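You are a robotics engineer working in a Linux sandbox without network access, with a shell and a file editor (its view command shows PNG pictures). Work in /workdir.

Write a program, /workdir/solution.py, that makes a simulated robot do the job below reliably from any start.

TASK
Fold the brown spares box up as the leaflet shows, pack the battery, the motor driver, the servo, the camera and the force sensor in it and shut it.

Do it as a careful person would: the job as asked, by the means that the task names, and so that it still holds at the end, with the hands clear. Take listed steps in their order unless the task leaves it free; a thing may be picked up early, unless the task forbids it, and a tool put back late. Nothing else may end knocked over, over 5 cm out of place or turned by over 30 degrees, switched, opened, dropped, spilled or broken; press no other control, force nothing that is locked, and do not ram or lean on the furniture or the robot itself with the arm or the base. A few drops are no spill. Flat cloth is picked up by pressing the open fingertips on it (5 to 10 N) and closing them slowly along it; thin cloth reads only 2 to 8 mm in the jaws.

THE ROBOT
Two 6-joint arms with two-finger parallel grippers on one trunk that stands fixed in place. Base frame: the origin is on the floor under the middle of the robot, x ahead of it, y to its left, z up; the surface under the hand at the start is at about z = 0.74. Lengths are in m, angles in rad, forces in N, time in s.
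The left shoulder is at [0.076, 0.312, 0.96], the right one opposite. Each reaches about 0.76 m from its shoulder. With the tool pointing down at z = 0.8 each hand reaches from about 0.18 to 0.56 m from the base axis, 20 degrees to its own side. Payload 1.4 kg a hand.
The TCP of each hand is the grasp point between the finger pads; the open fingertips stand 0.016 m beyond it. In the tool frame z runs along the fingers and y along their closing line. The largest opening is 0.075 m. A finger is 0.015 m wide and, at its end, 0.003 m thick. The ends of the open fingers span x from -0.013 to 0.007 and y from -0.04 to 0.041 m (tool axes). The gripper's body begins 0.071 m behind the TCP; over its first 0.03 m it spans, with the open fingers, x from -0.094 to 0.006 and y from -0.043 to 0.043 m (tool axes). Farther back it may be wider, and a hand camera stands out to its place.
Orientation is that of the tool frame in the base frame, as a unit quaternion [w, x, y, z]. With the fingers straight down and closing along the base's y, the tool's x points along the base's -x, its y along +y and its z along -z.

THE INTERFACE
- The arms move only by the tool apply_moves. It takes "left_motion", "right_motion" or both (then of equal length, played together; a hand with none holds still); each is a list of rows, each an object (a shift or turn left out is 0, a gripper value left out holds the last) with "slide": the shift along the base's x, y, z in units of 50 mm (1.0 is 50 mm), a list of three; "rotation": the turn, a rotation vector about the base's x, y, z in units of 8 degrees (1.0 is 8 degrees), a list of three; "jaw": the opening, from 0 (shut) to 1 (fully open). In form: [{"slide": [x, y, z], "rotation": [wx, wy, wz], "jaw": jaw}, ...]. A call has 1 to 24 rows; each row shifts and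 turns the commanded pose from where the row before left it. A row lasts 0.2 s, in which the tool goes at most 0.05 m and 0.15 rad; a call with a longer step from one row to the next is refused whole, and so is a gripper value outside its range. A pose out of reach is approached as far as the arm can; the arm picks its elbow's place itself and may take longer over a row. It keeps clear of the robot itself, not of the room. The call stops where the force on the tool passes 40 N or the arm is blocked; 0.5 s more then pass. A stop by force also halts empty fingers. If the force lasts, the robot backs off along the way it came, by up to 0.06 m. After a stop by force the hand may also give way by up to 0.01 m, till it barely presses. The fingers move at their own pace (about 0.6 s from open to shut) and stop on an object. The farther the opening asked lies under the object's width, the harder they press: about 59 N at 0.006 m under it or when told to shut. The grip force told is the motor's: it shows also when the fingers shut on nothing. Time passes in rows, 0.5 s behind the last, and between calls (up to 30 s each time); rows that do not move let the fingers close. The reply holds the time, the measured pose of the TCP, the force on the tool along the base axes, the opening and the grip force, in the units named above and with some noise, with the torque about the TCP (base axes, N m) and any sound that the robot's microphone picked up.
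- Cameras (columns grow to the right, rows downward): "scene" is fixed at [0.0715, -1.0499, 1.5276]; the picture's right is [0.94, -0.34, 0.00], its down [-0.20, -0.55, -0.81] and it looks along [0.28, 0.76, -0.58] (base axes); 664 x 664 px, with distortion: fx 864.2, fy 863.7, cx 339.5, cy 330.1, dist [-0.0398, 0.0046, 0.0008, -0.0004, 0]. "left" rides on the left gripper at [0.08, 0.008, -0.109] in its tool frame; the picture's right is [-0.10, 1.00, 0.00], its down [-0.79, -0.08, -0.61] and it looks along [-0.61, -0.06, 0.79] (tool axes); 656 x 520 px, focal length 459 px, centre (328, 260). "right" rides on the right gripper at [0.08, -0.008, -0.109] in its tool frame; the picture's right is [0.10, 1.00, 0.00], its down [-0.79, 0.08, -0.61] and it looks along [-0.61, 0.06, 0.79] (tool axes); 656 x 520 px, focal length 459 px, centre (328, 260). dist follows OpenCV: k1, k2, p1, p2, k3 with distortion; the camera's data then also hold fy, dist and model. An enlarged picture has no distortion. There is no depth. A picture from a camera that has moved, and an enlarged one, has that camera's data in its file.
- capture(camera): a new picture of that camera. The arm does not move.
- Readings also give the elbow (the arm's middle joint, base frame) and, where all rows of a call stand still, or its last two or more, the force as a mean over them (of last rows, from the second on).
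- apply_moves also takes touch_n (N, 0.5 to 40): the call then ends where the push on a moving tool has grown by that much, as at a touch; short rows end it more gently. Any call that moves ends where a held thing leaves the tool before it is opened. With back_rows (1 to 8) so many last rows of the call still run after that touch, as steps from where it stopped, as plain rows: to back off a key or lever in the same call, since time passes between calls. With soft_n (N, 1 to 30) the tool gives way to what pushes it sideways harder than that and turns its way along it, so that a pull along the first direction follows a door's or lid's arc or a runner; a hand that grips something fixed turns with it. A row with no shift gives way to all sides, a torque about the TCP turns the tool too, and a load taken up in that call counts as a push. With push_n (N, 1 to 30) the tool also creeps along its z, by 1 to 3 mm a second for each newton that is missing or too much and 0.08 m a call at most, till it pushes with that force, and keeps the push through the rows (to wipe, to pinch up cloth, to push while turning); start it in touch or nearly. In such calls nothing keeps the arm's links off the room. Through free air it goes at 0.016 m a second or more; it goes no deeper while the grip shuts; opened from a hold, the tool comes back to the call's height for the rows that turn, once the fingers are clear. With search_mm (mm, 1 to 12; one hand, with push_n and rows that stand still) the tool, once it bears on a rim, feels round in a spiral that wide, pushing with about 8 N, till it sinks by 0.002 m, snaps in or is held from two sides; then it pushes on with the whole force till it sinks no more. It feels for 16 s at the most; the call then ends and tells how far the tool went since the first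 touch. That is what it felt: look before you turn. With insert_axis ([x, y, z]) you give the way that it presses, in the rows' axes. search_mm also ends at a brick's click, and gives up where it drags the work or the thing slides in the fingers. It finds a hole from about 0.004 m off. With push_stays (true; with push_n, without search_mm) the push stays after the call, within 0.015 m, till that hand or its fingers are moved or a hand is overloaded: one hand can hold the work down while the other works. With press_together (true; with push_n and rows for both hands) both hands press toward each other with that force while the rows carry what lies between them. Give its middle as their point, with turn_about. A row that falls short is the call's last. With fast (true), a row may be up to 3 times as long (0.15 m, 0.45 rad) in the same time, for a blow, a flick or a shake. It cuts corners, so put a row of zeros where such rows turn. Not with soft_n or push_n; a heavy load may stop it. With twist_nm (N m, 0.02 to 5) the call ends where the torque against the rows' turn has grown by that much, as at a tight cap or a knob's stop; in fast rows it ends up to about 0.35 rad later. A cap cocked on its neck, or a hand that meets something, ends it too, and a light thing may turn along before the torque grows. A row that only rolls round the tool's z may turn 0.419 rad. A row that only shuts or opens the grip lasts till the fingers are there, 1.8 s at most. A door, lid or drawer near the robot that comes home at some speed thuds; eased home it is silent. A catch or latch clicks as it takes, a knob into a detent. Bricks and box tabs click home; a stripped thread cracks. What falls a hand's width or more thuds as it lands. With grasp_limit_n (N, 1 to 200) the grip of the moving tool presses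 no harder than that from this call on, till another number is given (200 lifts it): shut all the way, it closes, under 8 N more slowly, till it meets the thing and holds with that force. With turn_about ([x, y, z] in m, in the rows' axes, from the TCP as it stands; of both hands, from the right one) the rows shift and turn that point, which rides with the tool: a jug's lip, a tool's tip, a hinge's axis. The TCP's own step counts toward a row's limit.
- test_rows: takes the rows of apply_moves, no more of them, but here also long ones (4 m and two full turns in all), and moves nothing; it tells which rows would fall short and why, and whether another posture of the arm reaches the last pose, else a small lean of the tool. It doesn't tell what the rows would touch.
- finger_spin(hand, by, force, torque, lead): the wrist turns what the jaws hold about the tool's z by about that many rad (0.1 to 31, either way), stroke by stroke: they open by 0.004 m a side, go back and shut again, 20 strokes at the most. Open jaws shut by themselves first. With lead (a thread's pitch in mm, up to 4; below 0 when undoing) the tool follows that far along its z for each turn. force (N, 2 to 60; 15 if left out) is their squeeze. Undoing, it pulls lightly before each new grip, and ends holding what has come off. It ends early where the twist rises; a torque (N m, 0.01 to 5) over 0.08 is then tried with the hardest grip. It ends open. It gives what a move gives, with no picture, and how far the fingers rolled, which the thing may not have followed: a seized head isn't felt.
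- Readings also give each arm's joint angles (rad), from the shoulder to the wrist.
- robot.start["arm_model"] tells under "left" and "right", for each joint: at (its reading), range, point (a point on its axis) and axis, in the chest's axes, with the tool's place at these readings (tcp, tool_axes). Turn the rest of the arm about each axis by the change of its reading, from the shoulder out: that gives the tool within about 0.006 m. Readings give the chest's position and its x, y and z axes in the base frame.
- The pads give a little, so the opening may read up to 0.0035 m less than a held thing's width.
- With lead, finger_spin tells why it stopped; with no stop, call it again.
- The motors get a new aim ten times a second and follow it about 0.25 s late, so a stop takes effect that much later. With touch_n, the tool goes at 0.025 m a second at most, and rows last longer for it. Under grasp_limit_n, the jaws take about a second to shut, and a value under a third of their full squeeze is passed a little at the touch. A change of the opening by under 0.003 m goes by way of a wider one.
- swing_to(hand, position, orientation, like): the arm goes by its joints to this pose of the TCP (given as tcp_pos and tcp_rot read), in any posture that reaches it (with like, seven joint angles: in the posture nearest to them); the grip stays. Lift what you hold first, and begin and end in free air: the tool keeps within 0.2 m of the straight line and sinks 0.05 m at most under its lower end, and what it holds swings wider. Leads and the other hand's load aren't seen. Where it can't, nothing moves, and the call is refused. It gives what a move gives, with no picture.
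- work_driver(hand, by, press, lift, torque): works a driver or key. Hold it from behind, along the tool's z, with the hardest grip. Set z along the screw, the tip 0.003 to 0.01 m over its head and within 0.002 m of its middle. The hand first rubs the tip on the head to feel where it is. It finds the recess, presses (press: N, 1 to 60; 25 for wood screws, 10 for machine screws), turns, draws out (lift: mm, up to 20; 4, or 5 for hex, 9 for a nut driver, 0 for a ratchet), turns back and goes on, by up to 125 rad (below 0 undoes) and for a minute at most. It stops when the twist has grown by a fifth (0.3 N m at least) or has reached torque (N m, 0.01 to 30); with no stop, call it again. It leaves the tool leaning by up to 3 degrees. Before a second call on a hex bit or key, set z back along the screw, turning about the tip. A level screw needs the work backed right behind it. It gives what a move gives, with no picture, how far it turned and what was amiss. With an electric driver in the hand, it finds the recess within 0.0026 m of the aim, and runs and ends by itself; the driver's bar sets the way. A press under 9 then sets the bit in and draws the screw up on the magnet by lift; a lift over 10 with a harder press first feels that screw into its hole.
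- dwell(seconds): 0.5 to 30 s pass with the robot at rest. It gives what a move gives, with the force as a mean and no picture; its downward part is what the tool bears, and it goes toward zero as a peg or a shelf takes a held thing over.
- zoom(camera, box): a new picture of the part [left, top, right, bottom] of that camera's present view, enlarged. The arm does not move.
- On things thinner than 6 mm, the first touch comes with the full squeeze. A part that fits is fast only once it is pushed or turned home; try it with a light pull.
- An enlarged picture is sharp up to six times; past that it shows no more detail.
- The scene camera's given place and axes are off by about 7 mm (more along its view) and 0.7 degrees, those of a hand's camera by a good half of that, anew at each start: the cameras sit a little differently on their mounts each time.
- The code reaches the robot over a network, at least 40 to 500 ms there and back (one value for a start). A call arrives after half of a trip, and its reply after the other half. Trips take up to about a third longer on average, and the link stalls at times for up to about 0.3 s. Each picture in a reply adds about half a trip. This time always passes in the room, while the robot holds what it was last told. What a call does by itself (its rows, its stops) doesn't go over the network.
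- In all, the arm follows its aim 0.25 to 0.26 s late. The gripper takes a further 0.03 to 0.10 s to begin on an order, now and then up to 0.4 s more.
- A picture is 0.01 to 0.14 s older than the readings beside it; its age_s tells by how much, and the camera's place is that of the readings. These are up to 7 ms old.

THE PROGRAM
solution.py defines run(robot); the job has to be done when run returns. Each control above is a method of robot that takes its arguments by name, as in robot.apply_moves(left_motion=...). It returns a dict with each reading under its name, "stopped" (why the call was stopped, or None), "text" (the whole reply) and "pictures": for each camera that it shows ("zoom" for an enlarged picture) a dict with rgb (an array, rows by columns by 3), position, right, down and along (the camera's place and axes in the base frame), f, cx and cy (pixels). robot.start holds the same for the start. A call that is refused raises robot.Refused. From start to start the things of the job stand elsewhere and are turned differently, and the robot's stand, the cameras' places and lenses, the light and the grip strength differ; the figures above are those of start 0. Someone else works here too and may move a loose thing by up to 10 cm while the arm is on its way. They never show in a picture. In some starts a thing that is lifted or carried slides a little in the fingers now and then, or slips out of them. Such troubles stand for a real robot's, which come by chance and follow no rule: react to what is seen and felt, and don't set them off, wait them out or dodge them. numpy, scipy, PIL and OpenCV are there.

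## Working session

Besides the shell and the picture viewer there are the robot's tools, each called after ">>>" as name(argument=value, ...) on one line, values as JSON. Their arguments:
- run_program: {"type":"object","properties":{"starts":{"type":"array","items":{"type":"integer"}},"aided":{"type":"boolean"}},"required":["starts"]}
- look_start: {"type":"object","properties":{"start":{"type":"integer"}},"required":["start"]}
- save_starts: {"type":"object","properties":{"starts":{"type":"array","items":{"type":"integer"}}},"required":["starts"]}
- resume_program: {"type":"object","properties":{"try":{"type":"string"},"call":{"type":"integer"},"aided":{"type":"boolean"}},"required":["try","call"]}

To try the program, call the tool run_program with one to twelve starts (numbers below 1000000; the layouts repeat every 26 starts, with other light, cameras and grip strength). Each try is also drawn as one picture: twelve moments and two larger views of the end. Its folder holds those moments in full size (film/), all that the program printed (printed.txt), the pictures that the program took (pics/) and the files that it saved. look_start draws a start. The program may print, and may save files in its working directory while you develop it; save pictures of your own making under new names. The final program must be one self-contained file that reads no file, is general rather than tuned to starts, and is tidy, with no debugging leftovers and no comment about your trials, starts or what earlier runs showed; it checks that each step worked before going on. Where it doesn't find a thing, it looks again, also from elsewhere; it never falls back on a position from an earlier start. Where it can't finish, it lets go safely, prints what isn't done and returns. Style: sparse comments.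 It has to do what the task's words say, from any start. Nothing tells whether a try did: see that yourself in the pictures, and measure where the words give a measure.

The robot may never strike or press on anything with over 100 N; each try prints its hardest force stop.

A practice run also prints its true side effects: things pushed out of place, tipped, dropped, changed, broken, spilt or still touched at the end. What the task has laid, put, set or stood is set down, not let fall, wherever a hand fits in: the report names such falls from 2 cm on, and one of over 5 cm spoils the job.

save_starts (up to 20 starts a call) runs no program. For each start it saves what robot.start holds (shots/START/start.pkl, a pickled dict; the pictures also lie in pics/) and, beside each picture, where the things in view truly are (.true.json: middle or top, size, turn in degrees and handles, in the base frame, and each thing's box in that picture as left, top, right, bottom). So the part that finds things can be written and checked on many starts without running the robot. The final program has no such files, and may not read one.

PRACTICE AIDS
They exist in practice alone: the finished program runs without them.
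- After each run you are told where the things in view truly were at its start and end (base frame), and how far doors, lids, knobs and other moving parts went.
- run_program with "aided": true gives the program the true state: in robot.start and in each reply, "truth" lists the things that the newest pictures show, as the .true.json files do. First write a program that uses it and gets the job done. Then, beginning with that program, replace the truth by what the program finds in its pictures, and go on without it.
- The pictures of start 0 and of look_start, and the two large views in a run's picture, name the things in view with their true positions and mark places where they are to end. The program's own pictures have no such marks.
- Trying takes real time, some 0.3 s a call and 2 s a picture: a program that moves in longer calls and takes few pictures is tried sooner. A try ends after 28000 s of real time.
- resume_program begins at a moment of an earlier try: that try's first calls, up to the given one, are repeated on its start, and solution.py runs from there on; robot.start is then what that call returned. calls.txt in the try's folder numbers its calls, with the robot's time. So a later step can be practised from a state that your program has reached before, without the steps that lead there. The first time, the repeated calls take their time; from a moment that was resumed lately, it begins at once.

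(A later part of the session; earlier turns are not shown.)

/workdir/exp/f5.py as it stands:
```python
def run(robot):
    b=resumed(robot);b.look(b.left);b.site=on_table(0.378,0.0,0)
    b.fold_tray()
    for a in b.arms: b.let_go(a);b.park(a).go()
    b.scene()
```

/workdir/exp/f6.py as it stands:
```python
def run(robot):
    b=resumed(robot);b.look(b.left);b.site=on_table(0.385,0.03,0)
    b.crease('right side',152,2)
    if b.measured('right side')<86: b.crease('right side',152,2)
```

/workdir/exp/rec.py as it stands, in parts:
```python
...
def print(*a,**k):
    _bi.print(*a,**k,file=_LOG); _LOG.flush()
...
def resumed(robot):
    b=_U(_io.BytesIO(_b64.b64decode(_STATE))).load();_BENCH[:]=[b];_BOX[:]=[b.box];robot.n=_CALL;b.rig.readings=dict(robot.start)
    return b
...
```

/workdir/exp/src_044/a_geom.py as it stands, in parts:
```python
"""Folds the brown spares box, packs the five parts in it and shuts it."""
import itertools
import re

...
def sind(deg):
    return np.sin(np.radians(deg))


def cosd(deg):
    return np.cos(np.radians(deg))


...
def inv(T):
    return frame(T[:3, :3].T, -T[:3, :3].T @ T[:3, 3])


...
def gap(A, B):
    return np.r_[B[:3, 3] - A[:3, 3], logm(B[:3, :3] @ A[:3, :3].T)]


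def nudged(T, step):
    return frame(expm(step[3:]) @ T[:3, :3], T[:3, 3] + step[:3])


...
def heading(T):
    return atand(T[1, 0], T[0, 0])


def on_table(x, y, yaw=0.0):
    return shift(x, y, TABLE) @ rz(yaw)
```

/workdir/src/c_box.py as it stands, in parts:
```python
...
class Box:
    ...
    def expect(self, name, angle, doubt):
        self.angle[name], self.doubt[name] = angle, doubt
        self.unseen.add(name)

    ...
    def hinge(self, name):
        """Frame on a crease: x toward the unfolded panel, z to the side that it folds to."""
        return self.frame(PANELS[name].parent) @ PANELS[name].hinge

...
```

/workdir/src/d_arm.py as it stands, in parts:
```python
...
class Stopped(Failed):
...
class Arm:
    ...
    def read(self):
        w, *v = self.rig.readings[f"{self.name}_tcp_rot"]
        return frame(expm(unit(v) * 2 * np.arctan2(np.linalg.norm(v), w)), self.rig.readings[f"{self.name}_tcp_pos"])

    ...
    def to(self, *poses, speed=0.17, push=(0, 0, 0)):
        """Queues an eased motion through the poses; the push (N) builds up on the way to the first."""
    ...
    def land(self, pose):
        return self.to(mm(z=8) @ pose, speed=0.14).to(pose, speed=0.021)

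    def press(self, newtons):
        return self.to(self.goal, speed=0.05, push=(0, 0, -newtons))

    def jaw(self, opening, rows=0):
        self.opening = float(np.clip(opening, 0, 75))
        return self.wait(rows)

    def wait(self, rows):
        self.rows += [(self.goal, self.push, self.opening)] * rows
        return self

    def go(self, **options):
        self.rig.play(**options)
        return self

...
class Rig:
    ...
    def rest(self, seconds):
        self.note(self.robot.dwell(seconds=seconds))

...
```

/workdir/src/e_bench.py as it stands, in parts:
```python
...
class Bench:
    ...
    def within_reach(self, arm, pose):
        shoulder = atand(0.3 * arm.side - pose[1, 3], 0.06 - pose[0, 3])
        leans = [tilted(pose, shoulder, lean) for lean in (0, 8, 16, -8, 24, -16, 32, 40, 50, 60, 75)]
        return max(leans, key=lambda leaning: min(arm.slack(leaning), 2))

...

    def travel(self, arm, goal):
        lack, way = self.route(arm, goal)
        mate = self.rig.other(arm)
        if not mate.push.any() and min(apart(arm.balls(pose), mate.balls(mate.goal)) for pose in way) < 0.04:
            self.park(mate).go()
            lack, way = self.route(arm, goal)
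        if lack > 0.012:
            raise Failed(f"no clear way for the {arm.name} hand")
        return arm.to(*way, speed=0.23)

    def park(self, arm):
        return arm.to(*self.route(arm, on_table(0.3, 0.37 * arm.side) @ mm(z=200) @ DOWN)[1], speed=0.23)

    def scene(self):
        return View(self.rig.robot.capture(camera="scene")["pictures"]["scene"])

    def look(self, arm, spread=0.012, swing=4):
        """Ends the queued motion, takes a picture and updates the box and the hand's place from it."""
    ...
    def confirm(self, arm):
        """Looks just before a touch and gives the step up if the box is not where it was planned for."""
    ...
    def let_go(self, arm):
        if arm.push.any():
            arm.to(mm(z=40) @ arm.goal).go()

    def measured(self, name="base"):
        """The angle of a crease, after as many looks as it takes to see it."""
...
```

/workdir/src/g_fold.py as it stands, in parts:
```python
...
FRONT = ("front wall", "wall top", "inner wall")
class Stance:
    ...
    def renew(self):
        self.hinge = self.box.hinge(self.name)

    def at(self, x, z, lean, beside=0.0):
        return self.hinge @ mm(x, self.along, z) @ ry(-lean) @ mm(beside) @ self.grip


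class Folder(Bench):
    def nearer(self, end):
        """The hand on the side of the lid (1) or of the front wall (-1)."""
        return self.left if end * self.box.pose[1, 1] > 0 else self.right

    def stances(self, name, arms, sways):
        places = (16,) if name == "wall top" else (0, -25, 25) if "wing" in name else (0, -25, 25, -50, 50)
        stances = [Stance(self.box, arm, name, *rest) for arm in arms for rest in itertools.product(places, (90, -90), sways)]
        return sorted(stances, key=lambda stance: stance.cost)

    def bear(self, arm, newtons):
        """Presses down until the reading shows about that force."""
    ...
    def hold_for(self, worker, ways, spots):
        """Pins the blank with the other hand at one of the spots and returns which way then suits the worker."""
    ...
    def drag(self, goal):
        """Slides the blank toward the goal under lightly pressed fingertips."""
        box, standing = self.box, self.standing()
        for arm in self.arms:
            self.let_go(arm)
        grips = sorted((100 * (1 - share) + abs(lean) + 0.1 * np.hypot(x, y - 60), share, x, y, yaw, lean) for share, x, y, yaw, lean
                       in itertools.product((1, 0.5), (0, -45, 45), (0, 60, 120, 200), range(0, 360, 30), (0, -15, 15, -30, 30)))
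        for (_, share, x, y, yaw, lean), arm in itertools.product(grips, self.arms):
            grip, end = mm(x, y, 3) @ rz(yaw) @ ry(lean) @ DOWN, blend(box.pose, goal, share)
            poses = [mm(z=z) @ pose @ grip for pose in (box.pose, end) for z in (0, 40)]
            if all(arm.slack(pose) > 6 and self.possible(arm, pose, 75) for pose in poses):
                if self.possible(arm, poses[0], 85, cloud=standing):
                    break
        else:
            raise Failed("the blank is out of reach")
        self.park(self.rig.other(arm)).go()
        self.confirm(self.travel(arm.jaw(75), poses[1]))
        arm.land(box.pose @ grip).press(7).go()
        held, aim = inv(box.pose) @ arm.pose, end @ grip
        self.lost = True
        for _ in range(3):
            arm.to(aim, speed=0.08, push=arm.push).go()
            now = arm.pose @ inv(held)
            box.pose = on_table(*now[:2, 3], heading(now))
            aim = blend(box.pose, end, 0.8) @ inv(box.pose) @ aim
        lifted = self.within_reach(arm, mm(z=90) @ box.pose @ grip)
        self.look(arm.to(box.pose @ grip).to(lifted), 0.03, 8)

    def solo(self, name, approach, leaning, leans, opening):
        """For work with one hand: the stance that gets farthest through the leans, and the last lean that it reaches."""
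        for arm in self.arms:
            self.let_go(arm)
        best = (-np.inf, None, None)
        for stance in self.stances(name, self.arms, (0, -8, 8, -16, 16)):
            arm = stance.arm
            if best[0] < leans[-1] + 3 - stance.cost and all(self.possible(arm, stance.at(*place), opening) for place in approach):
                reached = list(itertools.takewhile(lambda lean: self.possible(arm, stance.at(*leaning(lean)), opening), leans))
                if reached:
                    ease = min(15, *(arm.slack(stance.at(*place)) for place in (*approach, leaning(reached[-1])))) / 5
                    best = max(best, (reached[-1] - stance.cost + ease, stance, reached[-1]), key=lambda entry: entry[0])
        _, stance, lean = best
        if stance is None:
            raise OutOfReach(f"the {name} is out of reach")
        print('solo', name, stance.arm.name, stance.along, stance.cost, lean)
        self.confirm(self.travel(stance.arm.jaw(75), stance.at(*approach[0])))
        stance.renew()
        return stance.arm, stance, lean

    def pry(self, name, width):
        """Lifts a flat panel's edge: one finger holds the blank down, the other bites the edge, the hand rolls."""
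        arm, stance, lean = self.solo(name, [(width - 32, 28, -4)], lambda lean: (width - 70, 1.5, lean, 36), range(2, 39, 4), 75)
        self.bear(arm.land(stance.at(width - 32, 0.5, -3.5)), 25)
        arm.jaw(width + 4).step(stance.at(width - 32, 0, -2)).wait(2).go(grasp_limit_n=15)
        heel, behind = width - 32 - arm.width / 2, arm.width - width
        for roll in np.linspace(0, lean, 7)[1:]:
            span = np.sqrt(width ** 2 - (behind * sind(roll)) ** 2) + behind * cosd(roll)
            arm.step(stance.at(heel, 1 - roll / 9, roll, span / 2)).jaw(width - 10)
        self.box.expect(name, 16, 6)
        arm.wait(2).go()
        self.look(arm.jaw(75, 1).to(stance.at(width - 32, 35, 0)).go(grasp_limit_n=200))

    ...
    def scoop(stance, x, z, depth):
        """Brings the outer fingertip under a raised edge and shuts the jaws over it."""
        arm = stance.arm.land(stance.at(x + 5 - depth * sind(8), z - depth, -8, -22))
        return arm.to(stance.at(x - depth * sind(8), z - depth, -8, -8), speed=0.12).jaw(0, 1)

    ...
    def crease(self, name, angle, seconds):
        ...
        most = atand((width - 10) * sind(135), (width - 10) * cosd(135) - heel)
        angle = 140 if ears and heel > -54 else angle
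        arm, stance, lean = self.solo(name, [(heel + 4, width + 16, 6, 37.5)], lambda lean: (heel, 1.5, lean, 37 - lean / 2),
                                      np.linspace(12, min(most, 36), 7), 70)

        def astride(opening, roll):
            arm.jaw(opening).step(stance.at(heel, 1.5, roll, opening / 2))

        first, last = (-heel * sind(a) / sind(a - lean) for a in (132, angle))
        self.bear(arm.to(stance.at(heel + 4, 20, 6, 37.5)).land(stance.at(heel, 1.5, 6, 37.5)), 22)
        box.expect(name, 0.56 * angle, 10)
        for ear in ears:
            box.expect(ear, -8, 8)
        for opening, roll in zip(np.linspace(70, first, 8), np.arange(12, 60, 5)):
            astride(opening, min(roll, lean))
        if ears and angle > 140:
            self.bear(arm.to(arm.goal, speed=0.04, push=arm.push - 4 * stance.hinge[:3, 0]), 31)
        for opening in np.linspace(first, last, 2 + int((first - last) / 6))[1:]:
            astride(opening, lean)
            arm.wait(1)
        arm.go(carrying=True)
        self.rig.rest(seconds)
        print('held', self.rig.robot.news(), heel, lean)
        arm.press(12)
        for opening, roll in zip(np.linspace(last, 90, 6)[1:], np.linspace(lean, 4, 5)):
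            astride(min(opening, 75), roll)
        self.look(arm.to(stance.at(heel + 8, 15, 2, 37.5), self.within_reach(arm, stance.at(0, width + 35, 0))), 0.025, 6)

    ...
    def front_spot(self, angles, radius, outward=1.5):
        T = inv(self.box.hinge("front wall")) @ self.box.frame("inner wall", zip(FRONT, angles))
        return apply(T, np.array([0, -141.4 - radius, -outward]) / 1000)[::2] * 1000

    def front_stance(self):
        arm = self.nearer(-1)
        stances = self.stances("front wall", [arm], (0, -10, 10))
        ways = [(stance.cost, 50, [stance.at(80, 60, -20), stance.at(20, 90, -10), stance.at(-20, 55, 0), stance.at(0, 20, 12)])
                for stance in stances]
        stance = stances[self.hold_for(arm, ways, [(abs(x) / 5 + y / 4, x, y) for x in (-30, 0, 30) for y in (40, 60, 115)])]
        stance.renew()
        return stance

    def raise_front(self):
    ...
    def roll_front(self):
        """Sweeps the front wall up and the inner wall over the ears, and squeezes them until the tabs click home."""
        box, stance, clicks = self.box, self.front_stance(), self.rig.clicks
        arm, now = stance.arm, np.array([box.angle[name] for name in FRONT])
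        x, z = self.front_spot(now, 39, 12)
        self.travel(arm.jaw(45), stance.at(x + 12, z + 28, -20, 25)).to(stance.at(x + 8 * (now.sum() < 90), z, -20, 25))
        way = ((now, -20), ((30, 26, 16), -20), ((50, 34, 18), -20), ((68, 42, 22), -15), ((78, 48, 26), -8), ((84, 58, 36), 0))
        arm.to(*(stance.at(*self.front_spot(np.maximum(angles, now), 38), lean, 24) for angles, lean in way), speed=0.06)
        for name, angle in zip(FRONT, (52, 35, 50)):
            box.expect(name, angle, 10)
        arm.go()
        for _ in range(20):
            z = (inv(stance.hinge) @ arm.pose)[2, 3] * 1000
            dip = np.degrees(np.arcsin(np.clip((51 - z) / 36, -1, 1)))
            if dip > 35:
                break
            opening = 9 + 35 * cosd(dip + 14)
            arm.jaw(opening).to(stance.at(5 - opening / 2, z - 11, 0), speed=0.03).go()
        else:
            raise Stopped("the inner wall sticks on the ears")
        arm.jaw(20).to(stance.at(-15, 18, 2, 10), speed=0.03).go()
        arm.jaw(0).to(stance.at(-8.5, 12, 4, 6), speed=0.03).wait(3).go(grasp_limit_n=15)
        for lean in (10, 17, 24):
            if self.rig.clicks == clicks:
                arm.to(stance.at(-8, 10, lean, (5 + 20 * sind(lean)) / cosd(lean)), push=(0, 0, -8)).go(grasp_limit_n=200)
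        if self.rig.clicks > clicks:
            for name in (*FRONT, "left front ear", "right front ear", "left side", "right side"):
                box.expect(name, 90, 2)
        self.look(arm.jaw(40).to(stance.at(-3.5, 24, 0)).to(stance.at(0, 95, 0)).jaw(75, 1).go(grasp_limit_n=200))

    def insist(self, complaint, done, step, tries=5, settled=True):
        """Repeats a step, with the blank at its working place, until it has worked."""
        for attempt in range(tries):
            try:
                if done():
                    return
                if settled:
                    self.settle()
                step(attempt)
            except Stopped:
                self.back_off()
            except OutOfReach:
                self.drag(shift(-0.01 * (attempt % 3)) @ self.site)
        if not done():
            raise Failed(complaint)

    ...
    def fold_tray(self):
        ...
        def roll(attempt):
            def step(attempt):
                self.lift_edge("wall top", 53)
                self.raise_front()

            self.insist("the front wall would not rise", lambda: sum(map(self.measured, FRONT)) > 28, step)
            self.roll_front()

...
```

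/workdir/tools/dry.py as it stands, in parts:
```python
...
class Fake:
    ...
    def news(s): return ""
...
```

View /workdir/start0/pics/000_scene.png

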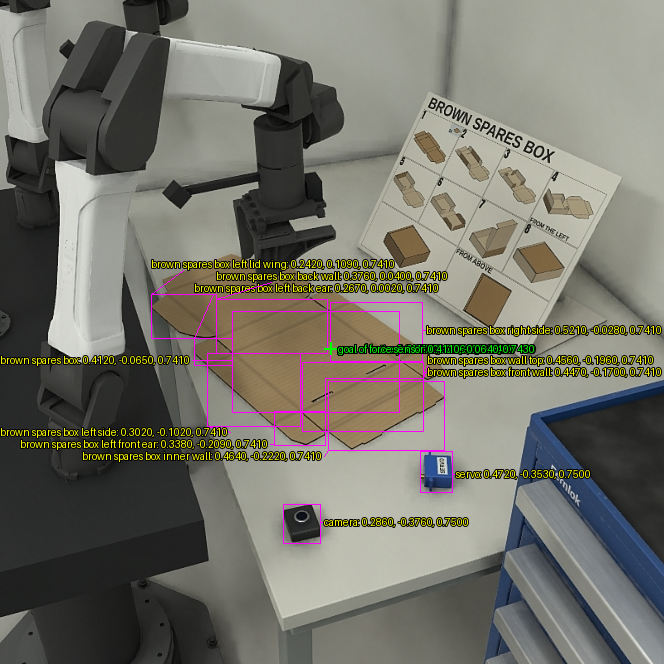

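```bash
cd /workdir && ./py <<'E'
import re
s=open('src/g_fold.py').read()
old=s[s.index("        first, last = (-heel * sind(a)"):s.index("        arm.press(12)\n")]
new='''        first, last = (-heel * sind(a) / sind(a - lean) for a in (130, angle))
        self.bear(arm.to(stance.at(heel + 4, 20, 6, 37.5)).land(stance.at(heel, 1.5, 6, 37.5)), 20)
        box.expect(name, 0.56 * angle, 10)
        for ear in ears:
            box.expect(ear, -8, 8)
        for opening, roll in zip(np.linspace(70, first, 8), np.arange(12, 60, 5)):
            astride(opening, min(roll, lean))
        with contextlib.suppress(Stopped):
            arm.go()
            if ears and angle > 140:
                self.bear(arm.to(arm.goal, speed=0.04, push=arm.push - 4 * stance.hinge[:3, 0]), 31)
            for opening in np.linspace(first, last, 2 + int((first - last) / 6))[1:]:
                astride(opening, lean)
                arm.go(carrying=True)
            self.rig.rest(seconds)
        print('held', self.rig.robot.news(), heel, lean)
'''
s=s.replace(old,new)
old=s[s.index("        held, aim = inv(box.pose)"):s.index("        lifted = self.within_reach")]
new='''        held, aim, pull = inv(box.pose) @ arm.pose, end @ grip, np.zeros(3)
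        self.lost = True
        for _ in range(3):
            off = gap(box.pose @ grip, end @ grip)
            if np.linalg.norm(off[:2]) > 0.005 or abs(off[5]) > 0.04:
                pull += 200 * off[:3] / max(1, np.linalg.norm(off[:3]) / 0.012)
                arm.to(aim, speed=0.08, push=pull + (0, 0, -7)).go()
                now = arm.pose @ inv(held)
                box.pose = on_table(*now[:2, 3], heading(now))
                aim = nudged(aim, gap(box.pose, end) * (0, 0, 0, 0, 0, 0.8))
'''
s=s.replace(old,new)
s=s.replace(".to(stance.at(0, 95, 0)).jaw(75, 1)",".to(self.within_reach(arm, stance.at(0, 95, 0))).jaw(75, 1)")
open('src/g_fold.py','w').write(s)
s=open('src/a_geom.py').read()
s=s.replace("import itertools\n","import contextlib\nimport itertools\n")
open('src/a_geom.py','w').write(s)
open('exp/f5.py','w').write('''def run(robot):
    b=resumed(robot);b.look(b.left);b.site=on_table(0.378,0.02,0)
    try: b.fold_tray()
    except Failed as e: print('FAILED',e)
    for a in b.arms: b.let_go(a);b.park(a).go()
    b.scene()
''')
E
./mk f5 047_start7 98
```

```text
(no output)
```

>>> resume_program(try="047_start7", call=98, aided=true)

```text
start 7: the program ran to its end; ended at 434 s after 121 calls; force stops 0; side effects: none; picture: runs/050_start7/film.png
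truly, at the start (base frame, m): brown spares box middle [0.429, -0.003, 0.741], turned 4.0 degrees; battery middle [0.605, 0.455, 0.749], turned 95.0 degrees; brown spares box inside top [0.428, -0.001, 0.743], turned 4.0 degrees; motor driver middle [0.534, 0.351, 0.749], turned -92.0 degrees; servo middle [0.293, -0.195, 0.75], turned -96.0 degrees; camera middle [0.519, -0.249, 0.75], turned -110.0 degrees; force sensor middle [0.336, 0.433, 0.749], turned -4.0 degrees; brown spares box left lid wing middle [0.309, 0.209, 0.741], turned to 0.0 degrees (shut 90.0, open 0.0); brown spares box lid middle [0.415, 0.213, 0.741], turned to 0.0 degrees (shut 90.0, open 0.0); brown spares box left back ear middle [0.306, 0.099, 0.741], turned to 0.0 degrees (shut 90.0, open 0.0); brown spares box lid flap middle [0.408, 0.313, 0.741], turned to 0.0 degrees (shut 90.0, open 0.0); brown spares box back wall middle [0.421, 0.107, 0.741], turned to -0.0 degrees (shut 90.0, open 0.0); brown spares box right lid wing middle [0.52, 0.223, 0.741], turned to 0.0 degrees (shut 90.0, open 0.0); brown spares box left side middle [0.313, -0.011, 0.741], turned to 0.0 degrees (shut 90.0, open 0.0); brown spares box right back ear middle [0.537, 0.114, 0.741], turned to 0.0 degrees (shut 90.0, open 0.0); top tool chest drawer middle [0.611, -0.7, 0.872], slid to 0.0 (shut 0.0, open 0.375)
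truly, at the end (base frame, m): brown spares box middle [0.376, 0.016, 0.742], turned 0.0 degrees; battery middle [0.605, 0.455, 0.749], turned 95.0 degrees; brown spares box inside top [0.376, 0.018, 0.743], turned 0.0 degrees; motor driver middle [0.534, 0.351, 0.749], turned -92.0 degrees; servo middle [0.293, -0.2, 0.75], turned -102.0 degrees; camera middle [0.519, -0.249, 0.75], turned -110.0 degrees; force sensor middle [0.336, 0.433, 0.749], turned -4.0 degrees; brown spares box lid flap middle [0.379, 0.333, 0.742], turned to 0.0 degrees (shut 90.0, open 0.0); brown spares box left lid wing middle [0.272, 0.236, 0.742], turned to 0.3 degrees (shut 90.0, open 0.0); brown spares box lid middle [0.378, 0.232, 0.741], turned to 0.0 degrees (shut 90.0, open 0.0); brown spares box inner wall middle [0.375, -0.148, 0.749], turned to 8.4 degrees (shut 90.0, open 0.0); brown spares box right lid wing middle [0.484, 0.235, 0.742], turned to 0.1 degrees (shut 90.0, open 0.0); brown spares box left back ear middle [0.307, 0.107, 0.769], turned to 75.4 degrees (shut 90.0, open 0.0); brown spares box back wall middle [0.377, 0.127, 0.742], turned to -0.1 degrees (shut 90.0, open 0.0); brown spares box wall top middle [0.375, -0.122, 0.742], turned to 8.4 degrees (shut 90.0, open 0.0); brown spares box left front ear middle [0.308, -0.074, 0.77], turned to 74.9 degrees (shut 90.0, open 0.0)
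truly, parts that move: brown spares box left lid wing turns from 90 (shut) to 0 (open) degrees: 0 at the start, 0 to 0.4 on the way, 0.3 at the end; brown spares box lid turns from 90 (shut) to 0 (open) degrees: 0 at the start, 0 to 0 on the way, 0 at the end; brown spares box left back ear turns from 90 (shut) to 0 (open) degrees: 0 at the start, -9.4 to 76 on the way, 75.4 at the end; brown spares box lid flap turns from 90 (shut) to 0 (open) degrees: 0 at the start, 0 to 0 on the way, 0 at the end; brown spares box back wall turns from 90 (shut) to 0 (open) degrees: -0 at the start, -0.5 to 0.1 on the way, -0.1 at the end; brown spares box right lid wing turns from 90 (shut) to 0 (open) degrees: 0 at the start, 0 to 0.2 on the way, 0.1 at the end; brown spares box left side turns from 90 (shut) to 0 (open) degrees: 0 at the start, 0 to 145.3 on the way, 80.6 at the end; brown spares box right back ear turns from 90 (shut) to 0 (open) degrees: 0 at the start, -14.6 to 140.4 on the way, 76.4 at the end
```

```bash
cd /workdir; ./lg 050 200 | cut -c1-190
```

```text
#98 t168 | box 340,37,1 rs=87 rfe=-15 rbe=-15 ls=21
  #99 fit 231/236 box 345,43,2.9 cam 0,-0,-1,7,-3,0 rs=87~1(87) rfe=-14~1(-15) rbe=-8~8(-15)
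#100 t170 r -66,-411,200 d 0,-1,-0 F 0,0,-0 w74.9 | box 340,37,1
#101 t174 l -0,60,43 d -2,1,-0 F 4,-3,-1 w75.2 | box 340,37,1
  #102 fit 144/149 box 343,42,3.1 cam 0,-0,-1,5,1,-0 rbe=-14~1(-15)
#103 t176 l 0,60,3 d -2,1,-2 F -2,2,9 w75.1 | box 340,37,1
#104 t178 l 37,36,3 d -1,-1,-1 F -4,4,4 w75.2 | box 367,18,1
#105 t180 l 0,60,93 d -3,1,-2 F -0,0,-1 w75.2 | box 368,17,1
  #106 fit 250/260 box 370,22,3.1 cam 0,-0,-1,1,2,0
solo left side left 0 0.0 35
#107 t185 l -105,-0,44 d -1,-0,1 F 0,0,-1 w75.2 | box 368,17,1
  #108 fit 185/188 box 372,23,2.9 cam 0,-0,-1,10,2,-0
#109 t190 l -91,0,33 d 1,3,1 F -3,1,6 w2.0 | box 370,20,1 ls=89
#110 t192 l -74,0,27 d 0,2,2 F -4,3,7 w2.0 | box 369,21,2 ls=124
#111 t196 l -99,0,84 d 1,-0,-1 F 0,-1,-1 w75.0 | box 375,23,2 ls=63
  #112 fit 186/196 box 382,32,4.0 cam -0,-0,-2,11,-5,0 ls=61~1(63)
solo left side left 0 2.0 36.0
#113 t199 l -86,-0,69 d 1,2,1 F 0,-2,1 w75.0 | box 375,23,2
  #114 fit 209/225 box 381,31,4.0 cam -0,-0,-0,13,-6,-0
#115 t202 l -82,0,7 d -1,3,-1 F -1,-3,18 w74.6 | box 375,23,2
#116 t205 l -59,0,14 d -5,2,-1 F -1,1,14 w36.2 | box 375,23,2 ls=125
#117 t205 l -57,0,12 d -6,2,-0 F -3,2,12 w31.0 | box 375,23,2 ls=130
held box 375,23,2 -47.05540205142047 36.0
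#119 t211 l -91,0,84 d -3,-1,0 F 0,1,-2 w74.7 | box 375,24,2 ls=74
  #120 fit 212/229 box 380,30,3.8 cam -0,-0,-1,10,-3,-0 ls=73~1(74) lfe=-0~1(-0) lbe=-8~8
solo left side left 0 2.0 36.0
#121 t214 l -77,0,69 d 1,-1,2 F -3,3,0 w74.7 | box 375,24,2
  #122 fit 213/234 box 380,31,4.0 cam -0,-0,-0,10,-7,0 lbe=-8~8
#123 t217 l -73,0,7 d -2,2,-1 F -1,-2,18 w74.8 | box 375,24,2
#124 t220 l -53,-0,16 d -3,1,-0 F -2,1,15 w42.8 | box 373,24,2 ls=128
#125 t220 l -53,-0,16 d -1,2,-0 F -6,1,12 w42.5 | box 373,24,2
#126 t221 l -53,-0,16 d 0,3,-3 F -1,-6,28 w41.9 | box 373,24,2 ls=129
#127 t223 l -51,-0,14 d -1,3,-3 F 1,-5,27 w36.4 | box 373,24,2 ls=136 lfe=-5
#128 t224 l -48,-0,12 d -5,3,-2 F -4,-3,23 w30.7 | box 374,24,2 ls=140 lfe=-10
#129 t225 l -46,-0,10 d -8,3,-1 F 1,-4,20 w26.0 | box 374,24,2 ls=144 lfe=-22
held box 374,24,2 lfe=-25 -55.70249983948036 36.0
   !! 131 ['stopped in row 2 (left hand): the held thing left the tool; the commanded pose is now the measured one']
#132 t233 l -92,0,84 d 13,-2,-10 F -0,0,-1 w75.1 | box 379,26,2 ls=85 lfe=-10
  #133 fit 201/237 box 384,32,3.9 cam 0,-0,-2,6,-1,-0 ls=85~1(85) lfe=-6~8(-10) lbe=-8~8
  #133 fit 200/236 box 384,32,3.9 cam 0,-0,-2,6,-1,-0 ls=85~1(85) lfe=-6~8(-10) lbe=-8~8
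  #133 fit 200/236 box 384,32,3.9 cam 0,-0,-2,6,-1,-0 ls=85~1(85) lfe=-6~10(-10) lbe=-8~8
hold 8 251 0.048 7.5 False
#134 t240 l 35,115,43 d -1,-1,1 F -3,2,1 w75.1 | box 379,26,2
  #135 fit 146/153 box 382,33,4.3 cam -0,-0,-0,2,2,-0 lfe=-8~8 lbe=-8~8
#136 t242 l 35,115,3 d -2,-0,-2 F 2,-2,19 w75.1 | box 379,26,2
#138 t254 r -78,-60,31 d 2,3,1 F -1,-2,2 w5.2 | box 378,26,2 lfe=139
#139 t259 r -129,-114,106 d 1,-1,-1 F 2,1,0 w75.2 | box 378,26,2 ls=84 lfe=76
  #140 fit 320/334 box 382,33,3.5 cam 0,0,-1,-10,4,-0 lfe=76~1(76) lbe=-11~1(-9)
hold 8 263 0.039 13.6 True
#143 t273 r 65,-63,33 d -1,-1,2 F 1,-0,-0 w4.6 | box 378,26,2 rs=83 rfe=121 lbe=-9
#144 t278 r -0,-115,106 d -0,-1,-1 F -1,0,-1 w74.9 | box 378,26,2 rs=84 rfe=65
  #145 fit 228/249 box 384,32,3.5 cam -0,0,0,-3,-1,0 rfe=64~1(65)
hold 12 184 0.046 0.0 False
#146 t282 l 32,116,43 d -2,0,-3 F 1,0,-2 w75.1 | box 378,26,2
#147 t285 r -35,-115,43 d -2,0,-1 F -3,-2,0 w74.9 | box 378,26,2
  #148 fit 211/236 box 380,31,3.5 cam 0,0,-1,-3,2,0
#149 t288 r -35,-115,3 d -2,-1,-0 F 4,1,17 w74.7 | box 378,26,2
#150 t289 r -35,-115,3 d -3,-1,-1 F 4,-1,19 w74.7 | box 378,26,2
#153 t303 l 75,54,32 d -2,2,-0 F -3,1,-0 w4.3 | box 378,26,2 rbe=140
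#154 t308 l 4,75,107 d -2,-0,0 F 4,-3,-1 w74.6 | box 378,26,2 rs=82 rbe=76
  #155 fit 202/226 box 382,31,3.8 cam 0,0,-1,2,-1,-0 rbe=76~1(76)
hold 6 183 0.052 7.5 False
#156 t312 r -38,-114,43 d -1,-1,0 F 1,0,-2 w74.7 | box 378,26,2
#157 t315 r 0,-115,43 d 1,0,1 F 1,1,0 w74.7 | box 378,26,2
  #158 fit 204/219 box 380,32,3.7 cam 0,0,0,-5,1,-0
#159 t317 r 0,-115,3 d -1,-1,-1 F -1,-1,17 w74.6 | box 378,26,2
#160 t318 r 0,-115,3 d -1,-0,-2 F 3,-0,21 w74.6 | box 378,26,2
   !! 161 ['stopped in row 18 (left hand): the held thing left the tool; the commanded pose is now the measured one']
#163 t330 l -79,60,32 d 1,0,1 F 1,-1,-0 w4.9 | box 377,25,2 ls=82
#164 t335 l -135,99,107 d 1,0,-1 F -0,0,-1 w74.6 | box 377,25,2 ls=81
  #165 fit 359/397 box 380,33,4.3 cam 0,-0,0,7,3,0 lbe=76~1(76)
#166 t337 r -1,-116,43 d -1,-0,-4 F -2,-0,-1 w74.7 | box 377,25,2 lbe=76
solo wall top right -16 2.96 38
#167 t339 r -16,-155,30 d -1,-0,-3 F 3,1,-1 w74.7 | box 377,25,2
  #168 fit 164/172 box 379,30,3.7 cam 0,0,-0,-10,2,-0
#169 t342 r -16,-155,2 d -3,-2,-1 F 0,3,27 w74.6 | box 377,25,2
#170 t343 r -16,-155,2 d -4,-2,-2 F 1,-2,27 w64.8 | box 377,23,2
   !! 171 ['stopped in row 8 (right hand): the held thing left the tool; the commanded pose is now the measured one']
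#171 t346 r -16,-147,17 d -1,-6,4 F -3,-3,2 w45.0 | box 376,25,2 wt=7 iw=7
#172 t348 r -16,-155,37 d -0,2,-5 F 3,2,-1 w74.7 | box 375,40,2
#172 t348 | box 375,40,2
  #173 fit 67/151 box 380,38,3.2 cam -0,0,0,-7,1,0 wt=34~1(7) iw=0~0(7)
  #173 fit 68/151 box 380,38,3.2 cam -0,0,0,-7,1,0 wt=34~1(7) iw=0~0(7)
  #173 fit 83/170 box 376,37,3.2 cam 0,0,-2,-8,3,0 wt=36~1(7) iw=0~0(7) rs=82~10 rfe=64~10(64) rbe=74~10 ls=80~2(81) lfe=82~1(75) lbe=76~10(76)
#174 t352 l -107,47,131 d 0,-1,1 F -3,3,0 w74.6 | box 375,40,2
  #175 fit 393/422 box 378,48,3.4 cam 0,-0,-1,6,-2,-0 wt=12~1(7) iw=0~0(7)
hold 11 152 0.036 1.5 False
#176 t356 l 0,60,43 d -2,-0,-2 F 3,-3,-2 w74.6 | box 375,40,2
  #177 fit 211/236 box 379,49,4.1 cam 0,-0,0,7,5,-0 wt=12~1(7) iw=0~0(7)
#178 t358 l 0,60,3 d -5,0,-3 F -6,5,29 w74.5 | box 375,40,2
#180 t367 r 25,-161,101 d 1,3,-5 F 0,0,-2 w50.0 | box 375,40,2 wt=6 iw=5
  #181 fit 230/255 box 378,46,3.3 cam 0,-0,0,-2,2,0 fw=-1~1(-0) wt=2~3(6) iw=10~3(5)
#182 t369 l -1,62,43 d 0,-1,-1 F -1,1,-1 w74.6 | box 373,41,2
solo wall top right -16 2.96 38
#183 t372 r -16,-156,29 d 0,2,-3 F 3,1,-1 w75.0 | box 373,41,2
  #184 fit 164/167 box 375,48,3.4 cam 0,0,-1,-4,3,-0 wt=0~2(6) iw=11~2(5)
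#185 t374 r -16,-155,2 d -2,-2,-2 F -0,2,29 w74.8 | box 373,41,2
#186 t375 r -16,-155,2 d -2,-2,-2 F 1,-3,28 w64.4 | box 374,38,2
   !! 187 ['right hand out of reach, approached as far as the arm can: row 6 (row 6: the arm would meet the other arm; short by 0.007 m and 0.105 rad)']
#187 t377 r -16,-154,16 d 0,0,0 F 1,1,25 w53.4 | box 374,38,2 wt=25 iw=28
   !! 188 ['left hand out of reach, approached as far as the arm can: row 3 (row 3: the arm would meet the other arm; short by 0.014 m and 0.0 rad)']
#188 t379 l 4,60,48 d 0,0,0 F 1,0,-2 w74.6 r -17,-156,21 d 0,0,0 F 4,0,6 w65.0 | box 373,41,1 wt=8 iw=8
#189 t381 l 4,60,80 d -1,0,-1 F 0,0,-1 w74.6 r -17,-156,80 d 5,21,-11 F 0,0,-2 w74.7 | box 373,49,1
#190 t384 l -55,326,200 d -2,1,-1 F -0,0,-1 w74.6 | box 373,49,1
#191 t386 r -117,7,131 d -1,-0,0 F 0,-1,-2 w74.7 | box 373,49,1
  #192 fit 395/428 box 377,57,3.0 cam 0,0,-3,-10,4,-0 wt=5~2(8)
#193 t390 r -99,-422,200 d 2,2,-0 F 3,-1,0 w74.7 | box 373,49,1
#194 t393 l 0,60,43 d -2,2,2 F -1,0,2 w74.6 | box 373,49,1
  #195 fit 146/160 box 376,54,3.1 cam 0,-0,-1,4,-2,-0
#196 t395 l -0,60,3 d -3,0,-1 F 3,-0,8 w74.5 | box 373,49,1
#197 t397 l 4,26,3 d -2,0,0 F -0,2,4 w74.8 | box 375,22,0 rs=83
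#198 t399 l 0,60,93 d -0,0,-3 F 0,0,-2 w74.9 | box 376,22,0
  #199 fit 225/254 box 379,27,1.5 cam 0,-0,-2,4,0,0
solo wall top right -16 2.96 38
#200 t403 r -16,-156,29 d -3,4,4 F -3,-2,1 w74.7 | box 376,22,0
  #201 fit 176/189 box 378,28,1.3 cam 0,0,-0,-3,3,-0
#202 t405 r -16,-156,2 d -1,-0,-0 F -0,2,27 w74.6 | box 376,22,0
#203 t406 r -16,-155,1 d -1,-1,-0 F -1,-3,25 w62.7 | box 377,19,0
   !! 204 ['right hand out of reach, approached as far as the arm can: row 3 (row 3: the arm would meet the other arm; short by 0.003 m and 0.035 rad)']
#204 t408 r -17,-153,11 d 0,0,0 F 1,-2,25 w59.3 | box 377,19,0 wt=19 iw=21
#205 t410 r -17,-153,80 d 2,6,-15 F 2,-0,-2 w71.1 | box 376,20,0 wt=8 iw=9
#206 t413 r -87,-396,200 d 1,0,1 F 3,-1,1 w71.1 | box 376,20,0
#207 t416 l -117,3,131 d -2,-0,1 F 2,-3,0 w74.9 | box 376,20,0
  #208 fit 384/414 box 379,29,1.4 cam 0,-0,-1,10,4,-0 wt=7~2(8)
solo wall top right -16 2.96 38
#209 t419 r -16,-156,29 d -1,3,5 F 1,0,0 w75.2 | box 376,20,0
  #210 fit 174/191 box 378,26,1.2 cam 0,-0,0,-5,3,-1
#211 t421 r -16,-156,2 d -2,-0,1 F -0,2,24 w74.6 | box 376,20,0
#212 t422 r -16,-155,1 d -3,-2,0 F 2,-1,25 w62.7 | box 376,16,0
   !! 213 ['right hand out of reach, approached as far as the arm can: row 4 (row 4: the arm would meet the other arm; short by 0.006 m and 0.105 rad)', 'the right forearm leant on something
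#213 t424 r -18,-154,11 d 0,0,0 F 1,-5,26 w58.5 | box 376,16,0 wt=20 iw=22
   !! 214 ['right hand out of reach, approached as far as the arm can: row 3 (row 3: the arm would meet the other arm; short by 0.013 m and 0.0 rad)', 'the right forearm leant on something, 
#214 t425 r -18,-159,14 d 0,0,0 F 3,-3,26 w69.2 | box 376,16,0 wt=8 iw=8
   !! 215 ['right hand out of reach, approached as far as the arm can: row 3 (row 3: the arm would meet the other arm; short by 0.011 m and 0.0 rad)', 'the right forearm leant on something, 
#215 t427 r -18,-160,15 d 0,0,0 F 5,-2,19 w73.9 | box 376,16,0
   !! 216 ['right hand out of reach, approached as far as the arm can: row 2 (row 2: the arm would meet the other arm; short by 0.006 m and 0.0 rad)', 'the right forearm leant on something, 
#216 t428 r -18,-160,15 d 0,0,0 F 4,-2,20 w73.9 | box 376,16,0
FAILED an arm fell short
   !! 217 ['the left forearm leant on something, up to 5 N']
#217 t431 l -70,345,200 d 4,-6,-3 F 2,1,0 w74.9 | box 376,16,0
#218 t434 r -87,-395,200 d 6,12,-12 F 0,0,-1 w74.4 | box 376,16,0
```

```bash
cd /workdir && cp -r src exp/src_050 && ./py <<'E'
s=open('src/g_fold.py').read()
old=s[s.index("    def front_stance(self):"):s.index("    def insist(self")]
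new='''    def front_stance(self, places, leans):
        """Has the blank held and returns the stance at the front wall and the lean with which it reaches the places."""
        arm = self.nearer(-1)
        offers = sorted(itertools.product(self.stances("front wall", [arm], (0, -10, 10)), leans), key=lambda offer: offer[0].cost - abs(offer[1]))
        ways = [(stance.cost - abs(lean), 30, [stance.at(*place) for place in places(lean)]) for stance, lean in offers]
        stance, lean = offers[self.hold_for(arm, ways, [(abs(x) / 5 + y / 4, x, y) for x in (-30, 0, 30) for y in (40, 60, 115, 160)])]
        self.confirm(self.travel(arm.jaw(75), stance.renew().at(*places(lean)[0])))
        return arm, stance.renew(), lean

    def crease_front(self):
        """Folds the inner wall over while the front wall is pressed flat, so that it will clear the ears, and lifts the front wall by it."""
        box = self.box

        def holding(rise, lean, radius=32):
            return 55 * cosd(rise) - radius * sind(lean), 55 * sind(rise) + radius * cosd(lean), lean

        x, z = self.front_spot([box.angle[name] for name in FRONT], 46, 0)
        arm, stance, lean = self.front_stance(lambda lean: [(x + 5, z + 20, -8, -37), holding(0, lean), holding(65, lean)], (36, 30, 24))
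        x, z = self.front_spot([box.angle[name] for name in FRONT], 46, 0)
        depth = min(z, 18)
        rising = [stance.at(55 + (46 - depth / sind(a) / 2) * cosd(a), 46 * sind(a) - depth, 0) for a in (45, 60, 75) if 46 * sind(a) > z]
        for name, angle in zip(FRONT, (24, 22, 60)):
            box.expect(name, angle, 8 if name != "wall top" else 3)
        arm.jaw(45).to(stance.at(x + 5, z + 12, -8, -22))
        self.scoop(stance, x, z, depth).to(*rising, stance.at(*holding(0, 0, 46 - depth)), speed=0.06, push=(0, 0, -3)).go()
        radius = (inv(stance.hinge) @ arm.press(20).go().pose)[2, 3] * 1000
        arm.to(*(stance.at(*holding(0, lean * share, radius)) for share in (0.5, 1)), speed=0.06, push=arm.push).wait(2).go()
        arm.to(stance.at(*holding(15, lean, radius)), speed=0.06).go()
        arm.to(*(stance.at(*holding(rise, lean, radius)) for rise in (40, 65)), speed=0.06, push=(0, 0, -2) - 3 * stance.hinge[:3, 0]).go()
        arm.to(*(stance.at(*holding(rise, 20, radius)) for rise in (45, 26))).jaw(6, 1).jaw(14, 1).jaw(40, 1)
        self.look(arm.to(self.within_reach(arm, stance.at(35, 110, 0))).jaw(75, 1))

    def roll_front(self):
        """Sweeps the front wall up and the inner wall over the ears, and squeezes them until the tabs click home."""
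        box, clicks = self.box, self.rig.clicks

        def pushing(rise, lean, opening=75, off=0):
            return 51 * cosd(rise) + 1 + off, max(1, 51 * sind(rise) - 9), lean, -opening / 2

        arm, stance, lean = self.front_stance(lambda lean: [(75, 75, lean, -37), pushing(20, lean), pushing(90, lean), (0, 20, 12)], (-26, -20))
        rise = box.angle["front wall"]
        for name, angle in zip(FRONT, (45, 35, 65)):
            box.expect(name, angle, 8 if name != "wall top" else 3)
        arm.to(stance.at(*pushing(rise, lean, off=10)), speed=0.12)
        inward = -3 * stance.hinge[:3, 0]
        arm.to(*(stance.at(*pushing(angle, lean)) for angle in np.linspace(rise + 10, 90, 5)), speed=0.06, push=inward).go()
        self.scene()
        for opening in (65, 55, 47, 40):
            arm.jaw(opening).step(stance.at(1, 45, lean, -opening / 2))
        arm.go()
        arm.to(stance.at(1, 41, 0, -20), speed=0.04, push=inward).go()
        self.scene()
        for _ in range(8):
            z = (inv(stance.hinge) @ arm.pose)[2, 3] * 1000
            dip = np.degrees(np.arcsin(np.clip((53 - z) / 36, -1, 1)))
            if dip > 35:
                break
            opening = 9 + 35 * cosd(dip + 14)
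            arm.jaw(opening).to(stance.at(1, z - 11, 0, -opening / 2), speed=0.03).go()
        else:
            raise Stopped("the inner wall sticks on the ears")
        arm.jaw(20).to(stance.at(0, 22, 2, -10), speed=0.03).go()
        arm.jaw(0).to(stance.at(0, 22, 3, -6), speed=0.03).wait(3).go(grasp_limit_n=10)
        self.scene()
        for lean, force in ((3, 15), (3, 25), (10, 20), (17, 20)):
            if self.rig.clicks == clicks:
                arm.to(stance.at(-5, 10, lean), push=(0, 0, -force), speed=0.03).go()
        if self.rig.clicks > clicks:
            for name in (*FRONT, "left front ear", "right front ear", "left side", "right side"):
                box.expect(name, 90, 2)
        arm.to(stance.at(-3.5, 20, 0)).jaw(40, 2)
        self.look(arm.to(self.within_reach(arm, stance.at(0, 95, 0))).jaw(75, 1).go(grasp_limit_n=200))

'''
s=s.replace(old,new)
s=s.replace('''        self.hinge = self.box.hinge(self.name)
''','''        self.hinge = self.box.hinge(self.name)
        return self
''')
s=s.replace('''        self.confirm(self.travel(stance.arm.jaw(75), stance.at(*approach[0])))
        stance.renew()
        return stance.arm, stance, lean''','''        self.confirm(self.travel(stance.arm.jaw(75), stance.at(*approach[0]), stance.at(*leaning(lean))))
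        return stance.arm, stance.renew(), lean''')
s=s.replace('''        self.look(arm.jaw(75, 1).to(stance.at(width - 32, 35, 0)).go(grasp_limit_n=200))''','''        arm.press(10).jaw(75).to(stance.at(heel, 1, lean / 2, 37.5), push=arm.push)
        self.look(arm.to(stance.at(width - 32, 35, 0)).go(grasp_limit_n=200), 0.02, 5)''')
s=s.replace('''places = (16,) if name == "wall top" else''','''places = (16,) if name == "wall top" else (6,) if name == "front wall" else''')
s=s.replace("self.raise_front()","self.crease_front()").replace('lambda: sum(map(self.measured, FRONT)) > 28','lambda: sum(map(self.measured, FRONT)) > 75')
open('src/g_fold.py','w').write(s)
s=open('src/e_bench.py').read()
s=s.replace('''    def travel(self, arm, goal):
''','''    def travel(self, arm, goal, *later):
        """Queues the way to the goal. The other hand first makes room for it and for the later poses."""
''').replace("for pose in way) < 0.04:","for pose in (*way, *later)) < 0.06:")
open('src/e_bench.py','w').write(s)
open('exp/f6.py','w').write('''def run(robot):
    b=resumed(robot);b.look(b.left);b.site=on_table(0.378,0.02,0)
    try:
        b.crease_front()
        print([b.measured(n) for n in FRONT])
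        if robot.ang['inner wall']>35: b.roll_front()
    except Failed as e: print('FAILED',e)
    b.scene()
''')
E
grep -n "along" src/g_fold.py | head; cat tools/dry.py | head -50; ./mk f6 050_start7 198
```

```text
9:    def __init__(self, box, arm, name, along, flip, sway):
10:        self.box, self.arm, self.name, self.along = box, arm, name, -along * np.sign(flip)
12:        self.cost = 0.25 * abs(sway) + 0.06 * abs(along)
20:        return self.hinge @ mm(x, self.along, z) @ ry(-lean) @ mm(beside) @ self.grip
118:        print('solo', name, stance.arm.name, stance.along, stance.cost, lean)
# kinematic dry run
from dev import *
import time
class Fake:
    Refused=KeyError
    def __init__(s,n=7):
        s.start=shot(n)[0]; s.s={k:v for k,v in s.start.items() if k!='pictures'}; s.s['text']='t:'; s.s['stopped']=None; s.t=0
        for h in('left','right'): s.s[h+'_ft_force']=[0,0,22]
    def apply_moves(s,**k):
        for h in('left','right'):
            for r in k.get(h+'_motion',[]):
                w=list(s.s[h+'_tcp_rot']);q=(Rot.from_rotvec(np.radians(8)*np.array(r['rotation']))*Rot.from_quat(w[1:]+w[:1])).as_quat()
                s.s[h+'_tcp_rot']=[q[3],*q[:3]];s.s[h+'_tcp_pos']=np.array(s.s[h+'_tcp_pos'])+0.05*np.array(r['slide']);s.s[h+'_grip_width']=r['jaw']*.075
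        s.t+=.8+.2*max(len(k.get(h+'_motion',[])) for h in('left','right'))
        return dict(s.s)
    def news(s): return ""
    def dwell(s,seconds): s.t+=seconds;return dict(s.s)
def fakelook(s,arm,*a):
    s.rig.play();s.box.unseen.clear();s.lost=False
Bench.look=fakelook
_take=Arm.take;WORST=[]
def take(s,n):
    m=min(s.slack(p) for p,_,_ in s.rows[:n])
    if m<-1: WORST.append(round(m));print('   LIMIT',s.name,round(m),[f.name for f in __import__('traceback').extract_stack()[-6:-2]])
    return _take(s,n)
Arm.take=take
def make(cls,x,y,yaw,seed=0):
    b=cls(Fake());b.box=Box(on_table(x,y,yaw));b.site=b.box.pose;rng=np.random.default_rng(seed)
    for a in b.arms:
        a.errors=rng.normal(size=len(SPREAD))*SPREAD*0.6*(seed>0);a.restart();b.park(a).go()
    return b
if __name__=='__main__':
    b=make(Folder,*map(float,sys.argv[1:4]));t=time.time()
    _r=Folder.roll_front
    def r(s):
        _r(s)
        for n in FRONT+('left front ear','right front ear'): s.box.angle[n]=90
    Folder.roll_front=r
    b.fold_tray();b.fold_lid();print('sim',b.rig.robot.t,'cpu',time.time()-t)
```

>>> resume_program(try="050_start7", call=100, aided=true)

```text
start 7: the program ran to its end; ended at 211 s after 18 calls; force stops 0; side effects: spares back is still touched; picture: runs/051_start7/film.png
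truly, at the start (base frame, m): brown spares box middle [0.429, -0.003, 0.741], turned 4.0 degrees; battery middle [0.605, 0.455, 0.749], turned 95.0 degrees; brown spares box inside top [0.428, -0.001, 0.743], turned 4.0 degrees; motor driver middle [0.534, 0.351, 0.749], turned -92.0 degrees; servo middle [0.293, -0.195, 0.75], turned -96.0 degrees; camera middle [0.519, -0.249, 0.75], turned -110.0 degrees; force sensor middle [0.336, 0.433, 0.749], turned -4.0 degrees; brown spares box left lid wing middle [0.309, 0.209, 0.741], turned to 0.0 degrees (shut 90.0, open 0.0); brown spares box lid middle [0.415, 0.213, 0.741], turned to 0.0 degrees (shut 90.0, open 0.0); brown spares box left back ear middle [0.306, 0.099, 0.741], turned to 0.0 degrees (shut 90.0, open 0.0); brown spares box lid flap middle [0.408, 0.313, 0.741], turned to 0.0 degrees (shut 90.0, open 0.0); brown spares box back wall middle [0.421, 0.107, 0.741], turned to -0.0 degrees (shut 90.0, open 0.0); brown spares box right lid wing middle [0.52, 0.223, 0.741], turned to 0.0 degrees (shut 90.0, open 0.0); brown spares box left side middle [0.313, -0.011, 0.741], turned to 0.0 degrees (shut 90.0, open 0.0); brown spares box right back ear middle [0.537, 0.114, 0.741], turned to 0.0 degrees (shut 90.0, open 0.0); top tool chest drawer middle [0.611, -0.7, 0.872], slid to 0.0 (shut 0.0, open 0.375)
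truly, at the end (base frame, m): brown spares box middle [0.34, 0.034, 0.741], turned 1.0 degrees; battery middle [0.605, 0.455, 0.749], turned 95.0 degrees; brown spares box inside top [0.34, 0.036, 0.743], turned 1.0 degrees; motor driver middle [0.534, 0.351, 0.749], turned -92.0 degrees; servo middle [0.293, -0.195, 0.75], turned -96.0 degrees; camera middle [0.519, -0.249, 0.75], turned -110.0 degrees; brown spares box back wall middle [0.338, 0.145, 0.741], turned to -0.0 degrees (shut 90.0, open 0.0); brown spares box lid middle [0.335, 0.25, 0.742], turned to 0.2 degrees (shut 90.0, open 0.0); brown spares box inner wall middle [0.343, -0.131, 0.742], turned to 0.2 degrees (shut 90.0, open 0.0); brown spares box right back ear middle [0.437, 0.145, 0.765], turned to -14.6 degrees (shut 90.0, open 0.0); brown spares box wall top middle [0.343, -0.104, 0.742], turned to -0.0 degrees (shut 90.0, open 0.0); brown spares box left back ear middle [0.224, 0.142, 0.75], turned to 0.2 degrees (shut 90.0, open 0.0); brown spares box front wall middle [0.342, -0.077, 0.742], turned to -0.0 degrees (shut 90.0, open 0.0); brown spares box left front ear middle [0.228, -0.081, 0.75], turned to -0.0 degrees (shut 90.0, open 0.0); brown spares box left lid wing middle [0.23, 0.251, 0.742], turned to 0.3 degrees (shut 90.0, open 0.0); brown spares box right lid wing middle [0.441, 0.256, 0.742], turned to 0.1 degrees (shut 90.0, open 0.0)
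truly, parts that move: brown spares box left lid wing turns from 90 (shut) to 0 (open) degrees: 0 at the start, 0 to 0.4 on the way, 0.3 at the end; brown spares box lid turns from 90 (shut) to 0 (open) degrees: 0 at the start, 0 to 0.2 on the way, 0.2 at the end; brown spares box left back ear turns from 90 (shut) to 0 (open) degrees: 0 at the start, 0 to 0.3 on the way, 0.2 at the end; brown spares box lid flap turns from 90 (shut) to 0 (open) degrees: 0 at the start, 0 to 0 on the way, 0 at the end; brown spares box back wall turns from 90 (shut) to 0 (open) degrees: -0 at the start, -0 to -0 on the way, -0 at the end; brown spares box right lid wing turns from 90 (shut) to 0 (open) degrees: 0 at the start, 0 to 0.1 on the way, 0.1 at the end; brown spares box left side turns from 90 (shut) to 0 (open) degrees: 0 at the start, 0 to 21.2 on the way, 21.2 at the end; brown spares box right back ear turns from 90 (shut) to 0 (open) degrees: 0 at the start, -14.6 to 0 on the way, -14.6 at the end
```

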